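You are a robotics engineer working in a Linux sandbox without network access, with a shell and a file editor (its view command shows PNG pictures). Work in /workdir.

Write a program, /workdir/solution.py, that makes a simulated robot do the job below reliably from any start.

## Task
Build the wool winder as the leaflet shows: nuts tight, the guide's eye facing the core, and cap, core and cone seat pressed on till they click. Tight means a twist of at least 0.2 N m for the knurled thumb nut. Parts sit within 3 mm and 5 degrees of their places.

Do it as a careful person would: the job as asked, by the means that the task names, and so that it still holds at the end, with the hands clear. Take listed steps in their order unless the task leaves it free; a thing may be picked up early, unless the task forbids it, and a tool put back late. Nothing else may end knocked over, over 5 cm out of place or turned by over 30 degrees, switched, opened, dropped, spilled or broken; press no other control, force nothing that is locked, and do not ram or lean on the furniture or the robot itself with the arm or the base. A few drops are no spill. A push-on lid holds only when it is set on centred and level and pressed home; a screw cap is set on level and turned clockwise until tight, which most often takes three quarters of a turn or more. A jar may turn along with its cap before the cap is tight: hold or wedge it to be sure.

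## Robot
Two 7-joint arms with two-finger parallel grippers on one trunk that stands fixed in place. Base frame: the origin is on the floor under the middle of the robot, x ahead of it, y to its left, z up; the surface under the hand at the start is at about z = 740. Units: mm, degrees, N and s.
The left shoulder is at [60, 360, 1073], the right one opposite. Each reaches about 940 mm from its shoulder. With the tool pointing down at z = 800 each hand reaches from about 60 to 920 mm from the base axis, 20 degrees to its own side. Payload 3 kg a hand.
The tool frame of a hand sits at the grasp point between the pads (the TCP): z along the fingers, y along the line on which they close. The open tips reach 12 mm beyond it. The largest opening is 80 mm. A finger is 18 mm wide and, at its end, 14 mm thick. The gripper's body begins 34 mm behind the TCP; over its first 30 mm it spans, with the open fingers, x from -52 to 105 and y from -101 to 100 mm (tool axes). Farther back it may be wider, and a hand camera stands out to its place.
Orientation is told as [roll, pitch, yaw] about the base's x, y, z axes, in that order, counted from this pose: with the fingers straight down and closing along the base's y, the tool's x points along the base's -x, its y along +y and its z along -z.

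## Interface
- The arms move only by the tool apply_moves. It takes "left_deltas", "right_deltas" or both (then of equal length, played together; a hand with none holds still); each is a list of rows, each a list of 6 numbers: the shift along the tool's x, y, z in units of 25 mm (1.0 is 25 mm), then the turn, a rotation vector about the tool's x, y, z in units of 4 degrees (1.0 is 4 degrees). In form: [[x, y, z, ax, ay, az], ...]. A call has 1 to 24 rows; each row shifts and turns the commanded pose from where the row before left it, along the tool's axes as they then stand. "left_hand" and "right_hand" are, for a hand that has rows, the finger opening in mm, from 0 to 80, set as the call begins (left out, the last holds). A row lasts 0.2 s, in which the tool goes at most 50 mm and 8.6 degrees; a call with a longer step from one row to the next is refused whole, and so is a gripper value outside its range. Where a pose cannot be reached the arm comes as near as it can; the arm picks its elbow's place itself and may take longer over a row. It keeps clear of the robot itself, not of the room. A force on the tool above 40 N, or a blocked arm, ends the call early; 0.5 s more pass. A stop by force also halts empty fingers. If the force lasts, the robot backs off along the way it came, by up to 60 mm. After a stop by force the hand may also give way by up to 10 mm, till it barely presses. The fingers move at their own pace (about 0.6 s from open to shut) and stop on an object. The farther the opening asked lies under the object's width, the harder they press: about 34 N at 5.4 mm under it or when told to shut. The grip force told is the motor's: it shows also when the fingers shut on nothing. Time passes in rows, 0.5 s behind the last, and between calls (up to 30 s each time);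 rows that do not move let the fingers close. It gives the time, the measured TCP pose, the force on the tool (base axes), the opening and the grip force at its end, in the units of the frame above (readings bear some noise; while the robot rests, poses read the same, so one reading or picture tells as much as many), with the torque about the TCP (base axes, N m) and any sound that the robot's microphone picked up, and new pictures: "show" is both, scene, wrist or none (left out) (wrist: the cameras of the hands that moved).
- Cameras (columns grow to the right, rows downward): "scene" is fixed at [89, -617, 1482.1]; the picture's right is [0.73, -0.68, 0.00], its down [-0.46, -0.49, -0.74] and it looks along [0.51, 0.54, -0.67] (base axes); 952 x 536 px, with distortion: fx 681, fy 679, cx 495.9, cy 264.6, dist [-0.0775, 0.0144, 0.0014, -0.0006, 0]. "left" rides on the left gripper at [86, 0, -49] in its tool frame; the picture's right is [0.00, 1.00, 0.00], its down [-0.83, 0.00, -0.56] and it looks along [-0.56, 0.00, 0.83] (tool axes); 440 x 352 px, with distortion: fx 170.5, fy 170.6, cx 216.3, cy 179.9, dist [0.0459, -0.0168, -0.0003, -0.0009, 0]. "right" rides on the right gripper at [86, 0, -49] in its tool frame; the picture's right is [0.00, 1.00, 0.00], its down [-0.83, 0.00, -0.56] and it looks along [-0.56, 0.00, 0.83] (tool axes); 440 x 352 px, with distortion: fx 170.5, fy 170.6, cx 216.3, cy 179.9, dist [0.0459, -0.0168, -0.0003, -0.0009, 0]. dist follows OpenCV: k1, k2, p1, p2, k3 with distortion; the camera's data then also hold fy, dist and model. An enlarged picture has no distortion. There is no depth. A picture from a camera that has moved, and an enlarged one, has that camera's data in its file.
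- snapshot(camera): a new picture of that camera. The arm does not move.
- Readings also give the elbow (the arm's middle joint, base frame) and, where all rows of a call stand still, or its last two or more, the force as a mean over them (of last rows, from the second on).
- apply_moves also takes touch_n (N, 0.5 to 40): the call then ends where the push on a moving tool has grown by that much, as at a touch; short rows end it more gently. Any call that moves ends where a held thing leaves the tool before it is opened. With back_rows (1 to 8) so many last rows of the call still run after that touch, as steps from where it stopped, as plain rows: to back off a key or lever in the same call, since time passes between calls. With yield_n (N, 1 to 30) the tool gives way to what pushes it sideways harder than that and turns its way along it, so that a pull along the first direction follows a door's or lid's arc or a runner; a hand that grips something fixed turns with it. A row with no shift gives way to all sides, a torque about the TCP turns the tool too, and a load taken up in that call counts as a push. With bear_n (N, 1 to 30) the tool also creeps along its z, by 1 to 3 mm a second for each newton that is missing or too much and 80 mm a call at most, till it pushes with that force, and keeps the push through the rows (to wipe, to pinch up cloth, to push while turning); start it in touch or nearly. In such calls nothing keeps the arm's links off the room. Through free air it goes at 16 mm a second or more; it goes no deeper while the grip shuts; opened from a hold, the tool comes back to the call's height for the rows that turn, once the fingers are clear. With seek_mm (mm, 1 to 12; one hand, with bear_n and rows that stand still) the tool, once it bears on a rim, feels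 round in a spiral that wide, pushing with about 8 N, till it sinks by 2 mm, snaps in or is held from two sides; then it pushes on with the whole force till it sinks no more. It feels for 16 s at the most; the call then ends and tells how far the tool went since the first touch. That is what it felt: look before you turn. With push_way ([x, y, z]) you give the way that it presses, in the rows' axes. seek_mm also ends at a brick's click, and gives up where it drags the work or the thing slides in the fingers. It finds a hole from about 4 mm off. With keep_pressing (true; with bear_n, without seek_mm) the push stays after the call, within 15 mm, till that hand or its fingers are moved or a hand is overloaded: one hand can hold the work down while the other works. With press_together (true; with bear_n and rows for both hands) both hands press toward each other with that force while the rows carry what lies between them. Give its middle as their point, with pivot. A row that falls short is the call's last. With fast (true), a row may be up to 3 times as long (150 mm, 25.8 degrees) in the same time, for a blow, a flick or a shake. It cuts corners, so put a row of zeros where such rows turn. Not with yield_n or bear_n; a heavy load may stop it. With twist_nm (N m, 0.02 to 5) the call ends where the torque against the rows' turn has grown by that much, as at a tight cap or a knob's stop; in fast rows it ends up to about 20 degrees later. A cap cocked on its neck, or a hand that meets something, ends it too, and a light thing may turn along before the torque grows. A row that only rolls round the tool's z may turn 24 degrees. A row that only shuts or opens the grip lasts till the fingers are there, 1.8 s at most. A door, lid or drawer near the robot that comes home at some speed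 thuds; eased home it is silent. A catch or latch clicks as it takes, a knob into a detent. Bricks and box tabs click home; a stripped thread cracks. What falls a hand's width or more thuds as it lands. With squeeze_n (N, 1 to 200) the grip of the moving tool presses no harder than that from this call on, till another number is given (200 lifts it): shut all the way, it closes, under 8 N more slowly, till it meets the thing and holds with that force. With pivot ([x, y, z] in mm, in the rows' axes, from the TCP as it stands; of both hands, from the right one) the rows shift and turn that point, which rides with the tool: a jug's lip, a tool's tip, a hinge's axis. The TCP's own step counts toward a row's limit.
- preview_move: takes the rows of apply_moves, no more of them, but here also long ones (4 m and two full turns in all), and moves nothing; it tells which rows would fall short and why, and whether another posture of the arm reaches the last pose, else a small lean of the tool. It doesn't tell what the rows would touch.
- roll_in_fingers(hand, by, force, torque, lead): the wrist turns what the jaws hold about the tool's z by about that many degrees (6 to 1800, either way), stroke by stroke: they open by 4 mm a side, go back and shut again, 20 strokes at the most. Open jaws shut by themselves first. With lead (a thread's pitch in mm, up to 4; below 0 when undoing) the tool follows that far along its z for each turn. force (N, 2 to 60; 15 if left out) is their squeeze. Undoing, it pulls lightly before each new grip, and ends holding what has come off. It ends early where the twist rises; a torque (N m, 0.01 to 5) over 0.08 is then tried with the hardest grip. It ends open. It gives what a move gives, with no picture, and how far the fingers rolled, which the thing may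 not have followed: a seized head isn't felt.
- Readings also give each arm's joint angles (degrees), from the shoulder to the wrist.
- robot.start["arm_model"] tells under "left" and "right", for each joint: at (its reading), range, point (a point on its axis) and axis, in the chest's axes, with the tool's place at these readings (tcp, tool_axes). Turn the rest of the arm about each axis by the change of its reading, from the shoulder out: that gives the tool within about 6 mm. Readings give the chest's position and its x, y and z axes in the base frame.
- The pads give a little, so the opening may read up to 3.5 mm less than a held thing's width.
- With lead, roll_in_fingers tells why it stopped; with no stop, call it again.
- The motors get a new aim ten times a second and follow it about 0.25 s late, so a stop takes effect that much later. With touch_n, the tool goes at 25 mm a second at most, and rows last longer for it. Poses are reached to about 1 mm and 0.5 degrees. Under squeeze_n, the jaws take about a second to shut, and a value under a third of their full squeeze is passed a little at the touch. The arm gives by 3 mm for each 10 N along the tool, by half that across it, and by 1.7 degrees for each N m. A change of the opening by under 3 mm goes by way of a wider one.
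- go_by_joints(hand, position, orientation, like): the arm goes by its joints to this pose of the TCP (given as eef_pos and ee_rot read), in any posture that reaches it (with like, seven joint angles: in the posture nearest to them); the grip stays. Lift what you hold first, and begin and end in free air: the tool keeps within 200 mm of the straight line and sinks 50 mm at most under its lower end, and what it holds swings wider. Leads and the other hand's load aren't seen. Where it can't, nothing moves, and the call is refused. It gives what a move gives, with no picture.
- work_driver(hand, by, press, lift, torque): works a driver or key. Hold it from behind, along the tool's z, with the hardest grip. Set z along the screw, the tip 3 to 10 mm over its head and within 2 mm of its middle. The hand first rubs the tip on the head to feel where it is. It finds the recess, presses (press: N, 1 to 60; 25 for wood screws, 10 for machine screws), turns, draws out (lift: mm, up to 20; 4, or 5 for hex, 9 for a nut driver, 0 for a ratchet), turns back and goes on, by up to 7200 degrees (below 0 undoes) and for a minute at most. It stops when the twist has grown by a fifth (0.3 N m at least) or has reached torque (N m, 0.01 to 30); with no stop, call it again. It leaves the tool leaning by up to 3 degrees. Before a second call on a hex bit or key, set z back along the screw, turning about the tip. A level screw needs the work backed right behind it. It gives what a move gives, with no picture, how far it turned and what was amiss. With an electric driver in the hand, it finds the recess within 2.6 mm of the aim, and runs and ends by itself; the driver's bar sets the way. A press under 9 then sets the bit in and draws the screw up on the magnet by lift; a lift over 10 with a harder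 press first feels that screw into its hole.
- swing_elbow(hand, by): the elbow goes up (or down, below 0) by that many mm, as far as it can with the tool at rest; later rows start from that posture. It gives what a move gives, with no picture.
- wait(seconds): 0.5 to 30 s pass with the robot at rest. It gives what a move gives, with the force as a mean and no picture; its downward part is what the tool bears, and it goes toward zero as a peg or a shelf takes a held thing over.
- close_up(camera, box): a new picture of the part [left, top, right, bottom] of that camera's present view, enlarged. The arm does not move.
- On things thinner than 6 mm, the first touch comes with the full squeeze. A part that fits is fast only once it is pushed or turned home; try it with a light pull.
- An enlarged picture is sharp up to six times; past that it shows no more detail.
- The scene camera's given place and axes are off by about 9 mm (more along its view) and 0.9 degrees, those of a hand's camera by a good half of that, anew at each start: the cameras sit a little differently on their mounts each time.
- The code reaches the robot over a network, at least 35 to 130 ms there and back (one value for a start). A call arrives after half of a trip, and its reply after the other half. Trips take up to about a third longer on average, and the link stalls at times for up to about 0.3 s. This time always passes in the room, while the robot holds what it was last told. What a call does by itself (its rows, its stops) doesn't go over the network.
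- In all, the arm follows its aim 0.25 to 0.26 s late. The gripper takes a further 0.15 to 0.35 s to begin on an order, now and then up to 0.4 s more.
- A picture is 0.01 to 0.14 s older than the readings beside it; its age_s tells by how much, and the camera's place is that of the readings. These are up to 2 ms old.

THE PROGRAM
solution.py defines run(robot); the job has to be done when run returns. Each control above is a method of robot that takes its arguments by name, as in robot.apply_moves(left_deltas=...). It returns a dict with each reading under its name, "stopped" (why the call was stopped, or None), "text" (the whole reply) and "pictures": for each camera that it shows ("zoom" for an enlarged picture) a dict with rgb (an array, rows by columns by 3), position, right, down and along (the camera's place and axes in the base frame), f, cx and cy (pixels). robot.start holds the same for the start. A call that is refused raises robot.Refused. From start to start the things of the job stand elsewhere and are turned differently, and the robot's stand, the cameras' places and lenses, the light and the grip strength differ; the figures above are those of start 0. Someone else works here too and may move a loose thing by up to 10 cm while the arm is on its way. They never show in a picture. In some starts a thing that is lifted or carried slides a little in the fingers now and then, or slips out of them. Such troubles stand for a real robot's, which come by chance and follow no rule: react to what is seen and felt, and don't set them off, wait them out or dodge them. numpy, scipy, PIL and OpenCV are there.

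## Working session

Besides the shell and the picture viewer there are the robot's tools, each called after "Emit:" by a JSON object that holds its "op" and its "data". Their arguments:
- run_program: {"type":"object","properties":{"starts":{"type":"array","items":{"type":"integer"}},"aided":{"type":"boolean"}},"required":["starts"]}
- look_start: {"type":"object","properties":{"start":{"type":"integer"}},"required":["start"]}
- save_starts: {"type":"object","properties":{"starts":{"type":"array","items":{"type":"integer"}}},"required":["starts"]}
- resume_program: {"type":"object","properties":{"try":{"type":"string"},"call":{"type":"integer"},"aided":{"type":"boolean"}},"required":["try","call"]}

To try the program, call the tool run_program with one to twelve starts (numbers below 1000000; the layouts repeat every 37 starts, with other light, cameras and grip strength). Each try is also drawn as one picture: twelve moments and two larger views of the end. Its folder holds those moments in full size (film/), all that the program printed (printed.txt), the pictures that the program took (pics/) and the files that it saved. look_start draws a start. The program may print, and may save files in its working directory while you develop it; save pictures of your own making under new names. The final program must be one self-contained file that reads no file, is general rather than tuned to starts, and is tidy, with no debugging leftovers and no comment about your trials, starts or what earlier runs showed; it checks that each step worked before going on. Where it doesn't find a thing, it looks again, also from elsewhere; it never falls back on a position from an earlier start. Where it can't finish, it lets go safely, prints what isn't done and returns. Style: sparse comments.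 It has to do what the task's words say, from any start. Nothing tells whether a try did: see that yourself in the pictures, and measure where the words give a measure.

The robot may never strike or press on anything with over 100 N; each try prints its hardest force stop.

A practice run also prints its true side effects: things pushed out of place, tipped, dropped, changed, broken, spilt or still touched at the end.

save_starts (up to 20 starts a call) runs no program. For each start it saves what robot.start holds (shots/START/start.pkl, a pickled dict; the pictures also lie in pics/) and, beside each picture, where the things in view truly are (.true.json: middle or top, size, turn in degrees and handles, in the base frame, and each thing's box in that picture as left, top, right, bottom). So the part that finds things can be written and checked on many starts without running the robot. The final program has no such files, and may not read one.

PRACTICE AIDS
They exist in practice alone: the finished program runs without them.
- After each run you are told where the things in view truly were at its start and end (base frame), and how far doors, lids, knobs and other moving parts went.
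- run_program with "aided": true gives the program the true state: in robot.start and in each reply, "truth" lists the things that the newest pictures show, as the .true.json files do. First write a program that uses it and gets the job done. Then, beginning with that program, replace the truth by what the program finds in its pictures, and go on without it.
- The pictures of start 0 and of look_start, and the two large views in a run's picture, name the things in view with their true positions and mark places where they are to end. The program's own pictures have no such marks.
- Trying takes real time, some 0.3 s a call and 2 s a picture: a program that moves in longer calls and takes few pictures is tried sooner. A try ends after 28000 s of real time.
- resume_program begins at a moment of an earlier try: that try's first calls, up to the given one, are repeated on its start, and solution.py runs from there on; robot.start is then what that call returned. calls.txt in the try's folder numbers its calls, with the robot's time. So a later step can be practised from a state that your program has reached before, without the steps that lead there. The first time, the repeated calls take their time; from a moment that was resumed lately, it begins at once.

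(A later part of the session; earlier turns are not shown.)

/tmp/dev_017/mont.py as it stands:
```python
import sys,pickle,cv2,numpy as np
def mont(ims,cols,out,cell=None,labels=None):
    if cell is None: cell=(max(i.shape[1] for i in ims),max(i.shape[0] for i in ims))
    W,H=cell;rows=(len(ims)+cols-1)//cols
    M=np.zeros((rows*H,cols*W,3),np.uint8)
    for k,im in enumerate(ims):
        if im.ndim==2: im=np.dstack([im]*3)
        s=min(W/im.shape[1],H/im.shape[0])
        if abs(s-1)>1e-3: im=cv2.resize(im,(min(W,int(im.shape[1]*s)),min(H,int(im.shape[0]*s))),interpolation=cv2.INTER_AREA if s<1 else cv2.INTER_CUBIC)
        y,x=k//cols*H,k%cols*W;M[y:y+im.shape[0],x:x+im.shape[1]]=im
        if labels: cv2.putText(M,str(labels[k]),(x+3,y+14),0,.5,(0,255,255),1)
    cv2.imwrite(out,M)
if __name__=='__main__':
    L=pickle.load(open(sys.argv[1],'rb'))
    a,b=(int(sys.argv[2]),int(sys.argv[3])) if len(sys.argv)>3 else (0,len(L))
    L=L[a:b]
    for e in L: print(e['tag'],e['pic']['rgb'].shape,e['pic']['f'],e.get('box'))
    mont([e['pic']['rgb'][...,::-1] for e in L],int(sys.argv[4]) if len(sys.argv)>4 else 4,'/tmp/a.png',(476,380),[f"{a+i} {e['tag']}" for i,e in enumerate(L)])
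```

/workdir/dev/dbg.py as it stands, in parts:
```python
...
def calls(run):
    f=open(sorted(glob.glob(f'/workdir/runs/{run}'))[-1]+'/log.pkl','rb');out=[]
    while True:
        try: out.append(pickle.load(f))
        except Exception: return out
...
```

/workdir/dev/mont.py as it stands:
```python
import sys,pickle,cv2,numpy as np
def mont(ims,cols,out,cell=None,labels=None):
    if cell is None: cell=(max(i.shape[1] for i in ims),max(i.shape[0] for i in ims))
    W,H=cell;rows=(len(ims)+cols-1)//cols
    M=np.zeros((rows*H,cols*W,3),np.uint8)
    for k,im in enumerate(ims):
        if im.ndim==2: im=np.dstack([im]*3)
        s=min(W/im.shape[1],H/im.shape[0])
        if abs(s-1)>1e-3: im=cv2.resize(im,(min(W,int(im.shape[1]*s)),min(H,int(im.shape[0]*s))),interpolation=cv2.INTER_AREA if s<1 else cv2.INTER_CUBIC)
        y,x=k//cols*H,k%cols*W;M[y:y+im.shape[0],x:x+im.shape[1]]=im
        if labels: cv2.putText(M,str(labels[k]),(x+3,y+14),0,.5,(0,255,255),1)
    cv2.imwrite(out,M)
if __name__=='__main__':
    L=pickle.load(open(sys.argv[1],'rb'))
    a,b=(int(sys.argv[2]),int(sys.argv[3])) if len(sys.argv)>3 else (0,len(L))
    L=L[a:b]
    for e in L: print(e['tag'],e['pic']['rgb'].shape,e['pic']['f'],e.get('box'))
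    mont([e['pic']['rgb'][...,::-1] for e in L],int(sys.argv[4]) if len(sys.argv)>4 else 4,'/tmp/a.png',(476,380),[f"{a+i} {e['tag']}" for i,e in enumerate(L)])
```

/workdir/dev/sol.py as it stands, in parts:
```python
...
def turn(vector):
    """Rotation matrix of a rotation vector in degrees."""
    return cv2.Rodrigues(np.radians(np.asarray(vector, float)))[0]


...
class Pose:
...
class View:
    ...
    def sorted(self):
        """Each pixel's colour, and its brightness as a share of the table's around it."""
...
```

```bash
cd /workdir/dev && cat m_vision.py; cat ed.py; cat rep.py
```

```text
# ---------------------------------------------------------------- pictures

# log(red / green) and log(blue / green) of each colour, with the table's as the camera's white balance
TABLE_CHROMA = np.array([-0.25, -0.21])
CHROMAS = [('table', -0.25, -0.21), ('table', -0.43, -0.38), ('plain', 0.0, 0.0), ('plain', 0.0, -0.1),
           ('blue', -0.3, 0.24), ('blue', -0.55, 0.35), ('teal', -0.8, 0.0), ('teal', -1.3, 0.02),
           ('green', -0.85, -0.75), ('yellow', 0.2, -1.15), ('yellow', 0.3, -1.7), ('red', 0.9, -0.7),
           ('red', 0.65, -0.15), ('red', 1.2, -0.2), ('wood', 0.28, -0.5)]
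COLOURS = ['table', 'blue', 'plain', 'teal', 'green', 'yellow', 'red', 'wood']
FAINT = 0.25


def chroma_of(rgb):
    soft = cv2.GaussianBlur(rgb.astype(np.float32), (0, 0), 0.8) + 5
    return np.log(soft[..., ::2] / soft[..., 1:2]), soft.mean(2)


class Camera:
    """What is known of a hand's camera: how it sits on its mount and how it shows the table."""

    def __init__(self):
        self.mount, self.tint, self.light = np.zeros(7), np.zeros(2), 140.0

    def balance(self, views):
        chroma, light = (np.concatenate(x) for x in zip(*(chroma_of(view.rgb[::2, ::2]) for view in views)))
        green = (chroma[..., 0] < -0.08) & (chroma[..., 1] < -0.04) & (light > 50)
        if green.any():
            self.tint, self.light = np.median(chroma[green], 0) - TABLE_CHROMA, np.median(light[green])


class View:
    """A picture without distortion and the camera that took it."""

    def __init__(self, picture, camera, hand):
        self.rgb, self.camera, self.hand = np.ascontiguousarray(picture['rgb']), camera, hand
        self.f, self.c = picture['f'], np.array([picture['cx'], picture['cy']])
        axes = Rotation.from_matrix(np.c_[picture['right'], picture['down'], picture['along']])
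        self.given = Pose(picture['position'], axes.as_matrix())
        self.size = np.array(self.rgb.shape[1::-1])
        self.blockers = [hand]
        self.soft = cv2.GaussianBlur(np.sqrt(self.rgb.astype(np.float32) + 12), (0, 0), 0.9)
        self.update()

    def update(self):
        mount = self.camera.mount
        self.pose = self.given @ Pose(mount[:3], turn(mount[3:6]))
        self.focal = self.f * (1 + mount[6] / 100)

    def sorted(self):
        """Each pixel's colour, and its brightness as a share of the table's around it."""
        chroma, light = chroma_of(self.rgb)
        chroma -= self.camera.tint.astype(np.float32)
        nearest = np.argmin([(chroma[..., 0] - a) ** 2 + (chroma[..., 1] - b) ** 2 for _, a, b in CHROMAS], 0)
        names = np.array([COLOURS.index(name) for name, _, _ in CHROMAS], np.uint8)[nearest]
        table = ((names == COLOURS.index('table')) & (light > 35)).astype(np.float32)
        weight, total = (cv2.blur(x, (151, 151)) for x in (table, table * light))
        tone = light * (weight + 0.01) / (total + 0.008 * self.camera.light)
        names[(tone < 0.3) & (names <= COLOURS.index('blue'))] = COLOURS.index('plain')
        return names, tone

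    def grain(self):
        """The way of the edge at each pixel, as a doubled angle, with a length under one."""
        gx, gy = (cv2.Sobel(self.soft, -1, a, 1 - a, scale=1 / 8) for a in (1, 0))
        xx, yy, xy = (gx * gx).sum(2), (gy * gy).sum(2), (gx * gy).sum(2)
        return np.dstack([xx - yy, 2 * xy]) / (xx + yy + FAINT ** 2)[..., None]

    def mask(self, *colours):
        return np.isin(COLOURS, colours)[self.sorted[0]]

    def project(self, points):
        q = (np.asarray(points, float) - self.pose.p) @ self.pose.R
        scale = self.focal / np.maximum(q[..., 2], 1.0)
        return np.stack([q[..., 0] * scale + self.c[0], q[..., 1] * scale + self.c[1]], -1)

    def rays(self, pixels):
        d = (np.asarray(pixels, float) - self.c) / self.focal
        return np.concatenate([d, np.ones_like(d[..., :1])], -1) @ self.pose.R.T

    def on_level(self, pixels, z):
        d = self.rays(pixels)
        return self.pose.p + d * (z - self.pose.p[2]) / np.minimum(d[..., 2:], -1e-3)

    def scale(self, point):
        """Pixels per mm at a point."""
        return self.focal / max((point - self.pose.p) @ self.pose.axis, 1.0)

    def inside(self, pixels, border=2):
        return ((pixels >= border) & (pixels <= self.size - 1 - border)).all(-1)

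    def shows(self, points, border=2):
        """The share of these points that lie in the picture."""
        return self.inside(self.project(points), border).mean()

    def sees(self, points):
        """The share of these points that lie in the picture and behind nothing."""
        seen = self.inside(self.project(points))
        for shape, pose in self.blockers:
            seen[seen] = ~shape.hides(pose.inv(points[seen]), pose.inv(self.pose.p), 0.3)
        return seen.mean()

    def showing(self, mask):
        """This view with a mask for its picture."""
        view = copy.copy(self)
        view.soft = cv2.GaussianBlur(np.dstack([mask * np.float32(3)] * 3), (0, 0), 1.2)
        return view

    def silhouette(self, shape, pose):
        mask = np.zeros(self.size[::-1], np.uint8)
        pixels = (np.clip(self.project(pose(shape.corners)), -2e4, 2e4) * 16).astype(np.int32)
        for piece in np.split(pixels, np.cumsum([len(piece) for piece in shape.pieces[:-1]], dtype=int)):
            cv2.fillConvexPoly(mask, cv2.convexHull(piece), 1, shift=4)
        return mask.view(bool)


class Edges:
    """Where a picture should show the edges of a shape, and what it shows across them."""

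    STEP = 0.5

    def __init__(self, view, shape, pose):
        eye = pose.inv(view.pose.p)
        points, tangents = shape.edges(eye)
        world = pose(points)
        pixels = view.project(world)
        along = view.project(world + tangents @ pose.R.T * 0.1) - pixels
        self.scale = view.scale(world.mean(0))
        keep = view.inside(pixels, 3) & (np.linalg.norm(along, axis=1) > 0.025 * self.scale)
        keep[keep] = ~shape.hides(points[keep], eye)
        for other, place in view.blockers:
            keep[keep] = ~other.hides(place.inv(world[keep]), place.inv(view.pose.p), 0.3)
        self.view, self.points = view, points[keep]
        self.world, self.pixels, self.normals = world[keep], pixels[keep], unit(along[keep][:, ::-1] * [1, -1])
        self.offsets = self.strength = self.ridge = None

    def support(self, shifts=((0, 0, 0),)):
        """For each shift, how well the picture's edges follow the shape's: about 0 for chance, 1 at best."""
        if len(self.points) < 8:
            return np.zeros(len(shifts))
        some = slice(None, None, len(self.points) // 200 + 1)
        view, (nx, ny) = self.view, self.normals[some].T
        points, shifts = np.float32(view.pose.inv(self.world[some])), np.float32(np.array(shifts) @ view.pose.R)
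        x, y, z = (points[:, i] + shifts[:, [i]] for i in range(3))
        x, y = (np.float32(view.focal) * q / z + np.float32(c) for q, c in zip((x, y), view.c))
        grain = cv2.remap(view.grain, x, y, cv2.INTER_LINEAR).reshape(len(shifts), -1)
        return grain @ np.float32(np.c_[nx * nx - ny * ny, 2 * nx * ny]).ravel() / len(points)

    def sample(self, reach):
        half = int(max(reach * self.scale, 3) / self.STEP) + 2
        self.offsets = np.arange(-half, half + 1) * self.STEP
        steps = np.arange(-half - 1, half + 2) * self.STEP
        x, y = (np.float32(self.pixels[:, [i]] + steps * self.normals[:, [i]]) for i in (0, 1))
        nx, ny = np.float32(self.normals.T[..., None])
        profile = sum(cv2.remap(self.view.soft, x + k * ny, y - k * nx, cv2.INTER_CUBIC,
                                borderMode=cv2.BORDER_REPLICATE) for k in (-1.6, 0, 1.6)) / 3
        self.strength = s = np.sqrt((profile[:, 2:] - profile[:, :-2]) ** 2 @ np.ones(3, np.float32))
        self.ridge = np.zeros_like(s)
        self.ridge[:, 1:-1] = np.sqrt(s[:, 1:-1]) * ((s[:, 1:-1] >= s[:, :-2]) & (s[:, 1:-1] > s[:, 2:]))
        return self

    def shift(self, pose):
        return ((self.view.project(pose(self.points)) - self.pixels) * self.normals).sum(1)

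    def peaks(self, around, spread):
        """For each point the offset of the best edge near an offset, and its weight."""
        s = self.strength
        merit = self.ridge * np.exp(-0.5 * ((self.offsets - around[:, None]).astype(np.float32) / spread) ** 2)
        k = np.clip(merit.argmax(1), 1, s.shape[1] - 2)
        i = np.arange(len(k))
        a, b, c = s[i, k - 1], s[i, k], s[i, k + 1]
        offset = self.offsets[k] + self.STEP * np.clip((c - a) / np.maximum(2 * (2 * b - a - c), 1e-6), -1, 1)
        return offset, b ** 2 / (b ** 2 + FAINT ** 2) * (self.ridge[i, k] > 0)


def support(views, kind, pose):
    edges = [Edges(view, kind.shape, pose) for view in views]
    return sum(e.support()[0] * len(e.points) for e in edges) / max(sum(len(e.points) for e in edges), 1)


def snap(view, kind, poses, radius, ways=((1, 0, 0), (0, 1, 0))):
    """The pose, among these and their shifts along two ways, whose edges the picture shows best."""
    step = max(1.5 / view.scale(poses[0](kind.middle)), radius / 24)
    count = int(radius / step)
    grid = (np.indices((2 * count + 1,) * 2).reshape(2, -1).T - count) * step
    grid = grid[np.hypot(*grid.T) <= radius]
    shifts, toll = grid @ np.array(ways, float), 0.03 * (grid ** 2).sum(1) / max(radius, 1) ** 2
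    scores = np.array([Edges(view, kind.shape, pose).support(shifts) - toll for pose in poses])
    i, k = np.unravel_index(scores.argmax(), scores.shape)
    return poses[i].shifted(shifts[k])


def adjust(views, shape, place, spreads, reaches, x=None):
    """Fits the argument of place, which gives the shape's pose, to the edges in the views."""
    prior = 1 / np.array(spreads, float) ** 2
    x = np.zeros(len(prior)) if x is None else x
    for reach in reaches:
        pose = place(x)
        edges = [e.sample(2 * reach) for e in (Edges(view, shape, pose) for view in views) if len(e.points)]
        if not edges:
            break
        J = np.array([np.concatenate([e.shift(pose) for e in edges])
                      for pose in map(place, x + 0.02 * np.eye(len(x)))]).T / 0.02
        counts = [len(e.points) for e in edges]
        scale = np.repeat([e.scale for e in edges], counts)
        noise = np.maximum(0.3 * scale, 1.2) * max(reach, 1)
        d = np.zeros(len(x))
        for _ in range(4):
            now = np.split(J @ d, np.cumsum(counts)[:-1])
            offset, weight = np.hstack([e.peaks(c, max(reach * e.scale, 1.2)) for e, c in zip(edges, now)])
            weight = weight / (noise * (1 + ((offset - J @ d) / np.maximum(reach * scale / 2, 0.6)) ** 2)) ** 2
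            d = np.linalg.solve(J.T @ (J * weight[:, None]) + np.diag(prior), J.T @ (weight * offset) - prior * x)
        x = x + d
    place(x)
    return x


def refine(views, kind, pose, spreads, axes=np.eye(3), reaches=(1.6, 0.9, 0.6)):
    """Fits a pose; the spreads tell how far it may shift along the axes and turn about them."""
    middle = pose(kind.middle)

    def place(x):
        vector = axes @ x[3:]
        if not kind.period:
            vector = vector - pose.axis * (vector @ pose.axis)
        return pose.turned(vector, middle).shifted(axes @ x[:3])

    return place(adjust(views, kind.shape, place, spreads, reaches))


def spins(kind, pose, step=2.0, span=None):
    """The pose turned about the part's own axis, in steps."""
    span = kind.period if span is None else span
    return [pose @ Pose(R=rot_z(a)) for a in np.arange(-span / 2, span / 2 + 0.1, step)]


def centre_of(mask):
    x, y, w, h = cv2.boundingRect(mask.view(np.uint8))
    m = cv2.moments(mask[y:y + h + 1, x:x + w + 1].astype(np.uint8), True)
    return np.array([m['m10'], m['m01']]) / max(m['m00'], 1) + [x, y]


class Blob:
    """A patch of a part's main colour; where the picture is not 'telling', a part could hide."""

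    def __init__(self, view, mask, telling):
        self.view, self.mask, self.telling = view, mask, telling | mask
        self.centre, self.area = centre_of(mask), np.count_nonzero(mask)

    def shown(self, kind, pose):
        return self.view.silhouette(kind.shape, pose) & self.telling

    def overlap(self, kind, pose):
        whole = self.view.silhouette(kind.shape, pose)
        shown = whole & self.telling
        share = np.count_nonzero(shown) / max(np.count_nonzero(whole), 1)
        return np.count_nonzero(shown & self.mask) / np.count_nonzero(shown | self.mask) * min(1, 0.3 + share)

    def place(self, kind, pose):
        """The pose shifted on its level till the part covers the patch."""
        middle = pose(kind.middle)
        aim = self.view.on_level(self.centre, middle[2])
        pose = pose.shifted(aim - middle)
        for _ in range(2):
            shown = self.shown(kind, pose)
            if shown.any():
                pose = pose.shifted(aim - self.view.on_level(centre_of(shown), middle[2]))
        return pose

    def fits_tone(self, kind):
        tone = np.percentile(self.view.sorted[1][self.mask], 60)
        return float(np.clip(1 - 3 * max(kind.tone[0] - tone, tone - kind.tone[1]), 0.3, 1))


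def disc_of(radius):
    return cv2.getStructuringElement(cv2.MORPH_ELLIPSE, (2 * int(radius) + 1,) * 2)
def sub(s,a,b,new):
    assert s.count(a)==1,(a,s.count(a))
    i=s.index(a);j=s.index(b,i+1) if b else len(s)
    return s[:i]+new+s[j:]
def rep(s,a,b):
    assert s.count(a)==1,(a,s.count(a));return s.replace(a,b)
class F:
    def __init__(s,n): s.n=f'/workdir/dev/m_{n}.py';s.s=open(s.n).read()
    def rep(s,a,b): s.s=rep(s.s,a,b);return s
    def sub(s,a,b,new): s.s=sub(s.s,a,b,new);return s
    def __enter__(s): return s
    def __exit__(s,e,*a):
        if e is None: open(s.n,'w').write(s.s)
"brief report of runs: troubles, weak scores, jumps of things, final errors"
from dbg import *
import re,os
for d in sorted(glob.glob(f'/workdir/runs/{sys.argv[1]}*')):
    run=os.path.basename(d);N=open(d+'/notes.txt').read().split('\n');L=calls(run)
    print('==',run,open(d+'/printed.txt').read().strip().replace('\n',' | ')[-300:])
    for l in N:
        t=l.split()
        if len(t)<3:continue
        k=t[2];show=k in('TROUBLE','search','set','unwind','DROP','meeting','Traceback') or l.startswith('  File') and 'in run' not in l or not l.startswith(('[',' '))
        f=[float(x) for x in re.findall(r'-?\d+\.\d*',l)]
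        if k=='verify':show=f[0]<0.48
        if k=='load':show=max(f[:2])<0.42 or max(map(abs,f[2:5]))>2.5 or max(map(abs,f[5:8]))>2.5
        if k=='examine':show=max(f[:-3])<0.5 or max(map(abs,f[-3:]))>4
        if k=='study':show=max(f[:-6])<0.55
        if k=='shut':show=max(map(abs,f[1:4]))>3
        if k=='sought':show=f[0]>7 or f[0]<-2
        if k=='socket':show=f[1]<0.6
        if k=='grasp':show=float(l.split('lean')[1].split()[0])>26
        if show:print('  ',l[:int(os.environ.get('W',170))])
    print('   seeks',sum(' sought ' in l for l in N),'torque reads',[round(float(re.findall(r'-?\d+\.\d*',l)[6]),2) for l in N if ' torque ' in l and 'stroke' not in l],'heard',[(i,x[7:]) for i,(n,k,r) in enumerate(L) for x in r['text'].split('\n') if x.startswith('heard')])
```

```bash
cd /workdir/dev && cat tumble.py dbg.py show.py; ls /workdir /workdir/tries 2>/dev/null | head -60
```

```text
from dbg import *
rng=np.random.default_rng(int(sys.argv[1]))
only=sys.argv[2:] 
run='017_start12'
states=dict(zip(range(18),(37,52,65,78,91,106,120,203,282,297,319,338,370,385,405,405,405,405)))
for i,seat0 in enumerate(leaflet_steps()):
    kind=seat0.kind
    if i in(4,7,13,15) or only and not any(o in kind.name for o in only):continue
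    for R0 in kind.rests[1:]:
        res=[]
        for trial in range(4):
            j=job_at(run,states[i]);w=j.world;seat=j.seats[i]
            for t in w.parts(kind):
                if t.seat is None:w.things.remove(t)
            ter=w.terrain()
            while True:
                at=np.r_[rng.uniform(380,800),rng.uniform(-380,380),0]
                p=Pose(R=rot_z(rng.uniform(0,360)))@kind.resting(R0);p=p.shifted((at-p(kind.middle))*[1,1,0])
                if (ter.wide[ter.cells(p(kind.cloud))]<TABLE+1).all():break
            t=Thing(kind,p);w.things.append(t);chain='';t0=time.time()
            for k in range(4):
                m=j.plan(t,seat,w.arms)
                if m is None:chain+='X';break
                if m.seat:chain+='S%d'%lean_of((m.goal@m.grip.inv).R);break
                if m.then:
                    chain+='H';t.pose=j.free_spots(t)[0][0]
                else:
                    chain+='r(%d,%d,%d)'%(lean_of((t.pose@m.grip.inv).R),lean_of((m.goal@m.grip.inv).R),angle_between(m.goal.axis,UP));t.pose=m.goal
                    a=angle_between(m.goal.axis,UP)
                    if kind.round and 1<min(a%90,-a%90)<20:
                        Q=rot_z(heading(m.goal.R[:,1])-90)@turn([0,np.copysign(round(a/90)*90,-m.goal.R[2,0]),0]);q=kind.resting(Q);t.pose=q.shifted((t.centre-q(kind.middle))*[1,1,0])
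            res.append(chain+' %.0fs'%(time.time()-t0))
        print(kind.name,'axis %.0f'%angle_between(R0[:,2],UP),res,flush=True)
import pickle,sys,time,glob
from sol import *
from mont import mont
np.set_printoptions(precision=2,suppress=True,linewidth=170)
PAL=dict(table=(90,140,90),plain=(255,255,255),blue=(255,80,0),teal=(255,255,0),green=(0,255,0),yellow=(0,255,255),red=(0,0,255),wood=(0,120,200))
def labels(v):
    n,t=v.sorted;im=np.zeros(v.rgb.shape,np.uint8)
    for k,c in PAL.items():im[n==COLOURS.index(k)]=c
    im[(n==2)&(t<.62)]=(0,0,0);return im
def draw(v,items,z=1,im=None):
    im=cv2.resize(v.rgb[...,::-1] if im is None else im,None,fx=z,fy=z,interpolation=cv2.INTER_CUBIC)
    for shape,pose in items:
        e=Edges(v,shape,pose)
        for p in e.pixels: cv2.circle(im,tuple((((p+.5)*z-.5)*8).astype(int)),8,(255,0,255),-1,cv2.LINE_AA,3)
    return im
def load(run): return pickle.load(open(glob.glob(f'/workdir/runs/{run}')[0]+'/log.pkl','rb'))
def calls(run):
    f=open(sorted(glob.glob(f'/workdir/runs/{run}'))[-1]+'/log.pkl','rb');out=[]
    while True:
        try: out.append(pickle.load(f))
        except Exception: return out
def opened(r):
    r=dict(r);r['pictures']={n:{**p,'rgb':cv2.imdecode(p['rgb'],1)} for n,p in r['pictures'].items()};return r
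class End(BaseException): pass
class Replay:
    replayed=True
    class Refused(Exception):pass
    def __init__(s,run,stop=10**9):
        s.L=calls(run);s.start=opened(s.L[0][2]);s.n=0;s.clock=0;s.stop=stop
    def __getattr__(s,name):
        def call(**k):
            s.n+=1
            if s.n>=min(len(s.L),s.stop): raise End()
            if name=='preview_move' and s.L[s.n][0]!=name: s.n-=1;return {'text':''}
            while s.L[s.n][0]!=name and (name=='close_up' or s.L[s.n][0]=='preview_move'): s.n+=1
            if s.L[s.n][0]!=name:
                s.n-=1;m=s.n
                while s.L[m][0] not in('apply_moves','start'):m-=1
                return opened(s.L[m][2])
            r=s.L[s.n][2];s.clock=r.get('clock',s.clock);return opened(r)
        return call
NAMES={'large white gear':WHITE_GEAR,'yellow gear':YELLOW_GEAR,'small orange gear':ORANGE_GEAR,'black spacer':SPACER,'gear cover':COVER,'red crank':CRANK,'black platter':PLATTER,'yarn guide':GUIDE,'white tension disc':DISC,'tension spring':SPRING,'black axle cap':CAP,'teal core':CORE,'knurled thumb nut':NUT}
def truths(L):
    out=[]
    for n,k,r in L:
        for t in r.get('truth') or []:
            kind=NAMES.get(t['name'],CONE if 'cone' in t['name'] else None)
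            if kind and not any(k is kind and norm(c-t['centre'])<3 for k,c,_ in out): out.append((kind,np.array(t['centre']),t))
    return out
def compare(w,L):
    T=truths(L);bad=[];err=[]
    for kind,c,t in T:
        x=min(w.parts(),key=lambda x:norm(x.centre-c));d=norm(x.centre-c)
        if x.kind is not kind: bad.append(f'{kind.name} as {x.kind.name}'+str({k.name[:9]:round(float(v),2) for k,v in x.scores.items()}))
        if d>(7 if kind is CRANK else 3.5): bad.append(f'{kind.name}{c} off {d:.0f}')
        elif kind is not CRANK: err.append(d)
    print(len(T),'true',len(w.parts()),'found; mean err %.2f max %.2f'%(np.mean(err),np.max(err)),'min score',np.round(min(t.scores[t.kind] or 9 for t in w.parts()),2),bad)

import sol
_h=open('/workdir/dev/hook.py').read();exec(_h[_h.index('_KINDS = '):_h.index('def _saving')])
sol.note=lambda *a:print(*[round(float(w),2) if isinstance(w,(float,np.floating)) else w for w in a])
class Still:
    class Refused(Exception):pass
    "answers previews only"
    def __init__(s,run): s.start=opened(calls(run)[0][2])
    def preview_move(s,**k): return {'text':''}
def job_at(run,n,replay=False):
    r=Replay(run) if replay else Still(run)
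    j=Job(r);_restore(j,pickle.load(open(sorted(glob.glob(f'/workdir/runs/{run}'))[-1]+f'/state_{n}.pkl','rb')))
    if replay: r.n=n
    return j
_job_at=job_at
def job_at(run,n,replay=False):
    j=_job_at(run,n,replay)
    if not replay:
        for a in j.world.arms:
            def play(rows,opening=None,a=a,**k):
                for row in np.array(rows): a.aim=a.aim@Pose(row[:3]*25,turn(row[3:]*4))
                a.pose=a.aim
                if a.load:a.load.pose=a.pose@a.grip
                return True
            a.play=play
    return j
"show.py run a b side [truth word]"
from dbg import *
run,a,b,s=sys.argv[1],int(sys.argv[2]),int(sys.argv[3]),sys.argv[4];word=sys.argv[5] if len(sys.argv)>5 else None
L=calls(run)
for i in range(a,b+1):
    n,k,r=L[i]
    if n=='close_up':print(i,'pic');continue
    ex=[x[:170] for x in r['text'].split('\n') if any(w in x for w in('reach','stopped','short','heard','on the row','seek','felt','sank'))]
    kk={x.replace('_deltas',''):(len(y) if 'deltas' in x else y) for x,y in k.items() if x not in('like','orientation')}
    if n=='preview_move':print(i,'preview',kk,ex);continue
    p=np.array(r[s+'_eef_pos'])
    t=sorted([t for t in r.get('truth') or [] if word and word in t['name']],key=lambda t:norm(p-t['centre']))[:1]
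    print(i,kk,p,r[s+'_ee_rot'],'w',r[s+'_gripper_width'],'q',np.array(r[s+'_joint angles']).astype(int),[(x['centre'],x['tilt']) for x in t],ex)
/workdir:
__pycache__
dev
pics
runs
shots
solution.py
start0
```

```bash
cd /workdir/dev && ls /workdir/runs | tail -20; ls /workdir/runs/018_start1/ | head -20; ls /workdir/runs/018_start1/film; python - <<'E'
from dbg import *
L=calls('018_start1')
m=L[0][2]['arm_model']
print(m['right'])
E
```

```text
013_start18
013_start3
013_start7
013_start8
014_start15
014_start17
015_start15
015_start17
016_start15
016_start17
016_start18
016_start3
017_start0
017_start12
017_start14
017_start3
018_start1
018_start2
018_start4
018_start5
calls.txt
film
film.png
log.pkl
notes.txt
pics
printed.txt
solution.py
state_101.pkl
state_118.pkl
state_132.pkl
state_147.pkl
state_195.pkl
state_210.pkl
state_258.pkl
state_275.pkl
state_297.pkl
state_305.pkl
state_306.pkl
state_340.pkl
00_0s.png
01_40s.png
02_84s.png
03_125s.png
04_176s.png
05_219s.png
06_306s.png
07_382s.png
08_533s.png
09_732s.png
10_814s.png
11_904s.png
{'at': [10.4, -17.92, 8.09, 145.02, 3.12, 52.78, 16.2], 'range': [[-164.0, 164.0], [-99.0, 99.0], [-164.0, 164.0], [6.0, 174.0], [-164.0, 164.0], [-33.0, 179.0], [-209.0, 119.0]], 'point': [[60.0, -360.0, 0.0], [60.0, -360.0, 0.0], [-35.6, -377.6, 300.7], [38.7, -352.1, 325.8], [378.9, -248.5, 159.1], [378.9, -248.5, 159.1], [463.4, -223.9, 52.1]], 'axis': [[0.0, 0.0, 1.0], [-0.1806, 0.9836, 0.0], [-0.3026, -0.0556, 0.9515], [-0.3105, 0.9496, -0.0433], [0.7645, 0.2224, -0.605], [-0.2793, 0.9602, 0.0], [-0.0002, 0.0, -1.0]], 'slides': [False, False, False, False, False, False, False], 'tcp': [463.4, -223.9, -47.9], 'tool_axes': [[-1.0, -0.0004, 0.0002], [-0.0004, 1.0, 0.0], [-0.0002, 0.0, -1.0]]}
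```

```bash
cd /workdir/dev && cat > wristlog.py <<'E'
from dbg import *
def fk(m,q):
    T=Pose();out=[]
    for at,pt,ax,a in zip(m['at'],m['point'],m['axis'],q):
        out.append((T(pt)+[0,0,1073],T.R@np.array(ax)))
        Q=turn(np.array(ax)*(a-at));T=T@Pose(np.array(pt)-Q@pt,Q)
    return out
if __name__=='__main__':
  for d in sorted(glob.glob('/workdir/runs/01[678]*')):
    L=calls(d.split('/')[-1]);M=L[0][2]['arm_model'];last=-9
    for i,(n,k,r) in enumerate(L):
        if n!='apply_moves':continue
        for s in('left','right'):
            if s+'_deltas' not in k:continue
            J=fk(M[s],r[s+'_joint angles']);c,a=J[5];fa=J[4][1]
            low=lambda t:(c+a*t)[2]-50*np.sqrt(1-a[2]**2)-740
            if min(low(130),low(-130))<45:
                if i-last>3:print(d[-11:],i,s,np.round(r[s+'_eef_pos']),'J',np.round(c),'low+ %.0f low- %.0f mid %.0f'%(low(130),low(-130),low(0)),'q5',r[s+'_joint angles'][4],r['stopped'])
                last=i
E
python wristlog.py
```

```text
/018_start1 284 right [431.   1. 854.] J [ 370. -210.  902.] low+ 267 low- 22 mid 145 q5 -7.6 None
/018_start4 145 left [468. -32. 774.] J [305.  31. 916.] low+ 243 low- 45 mid 144 q5 -8.9 None
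/018_start4 324 right [ 392. -116.  806.] J [ 189. -122.  904.] low+ 41 low- 212 mid 126 q5 51.5 None
/018_start5 522 right [ 460. -201.  781.] J [ 252. -191.  865.] low+ 13 low- 153 mid 83 q5 46.4 None
```

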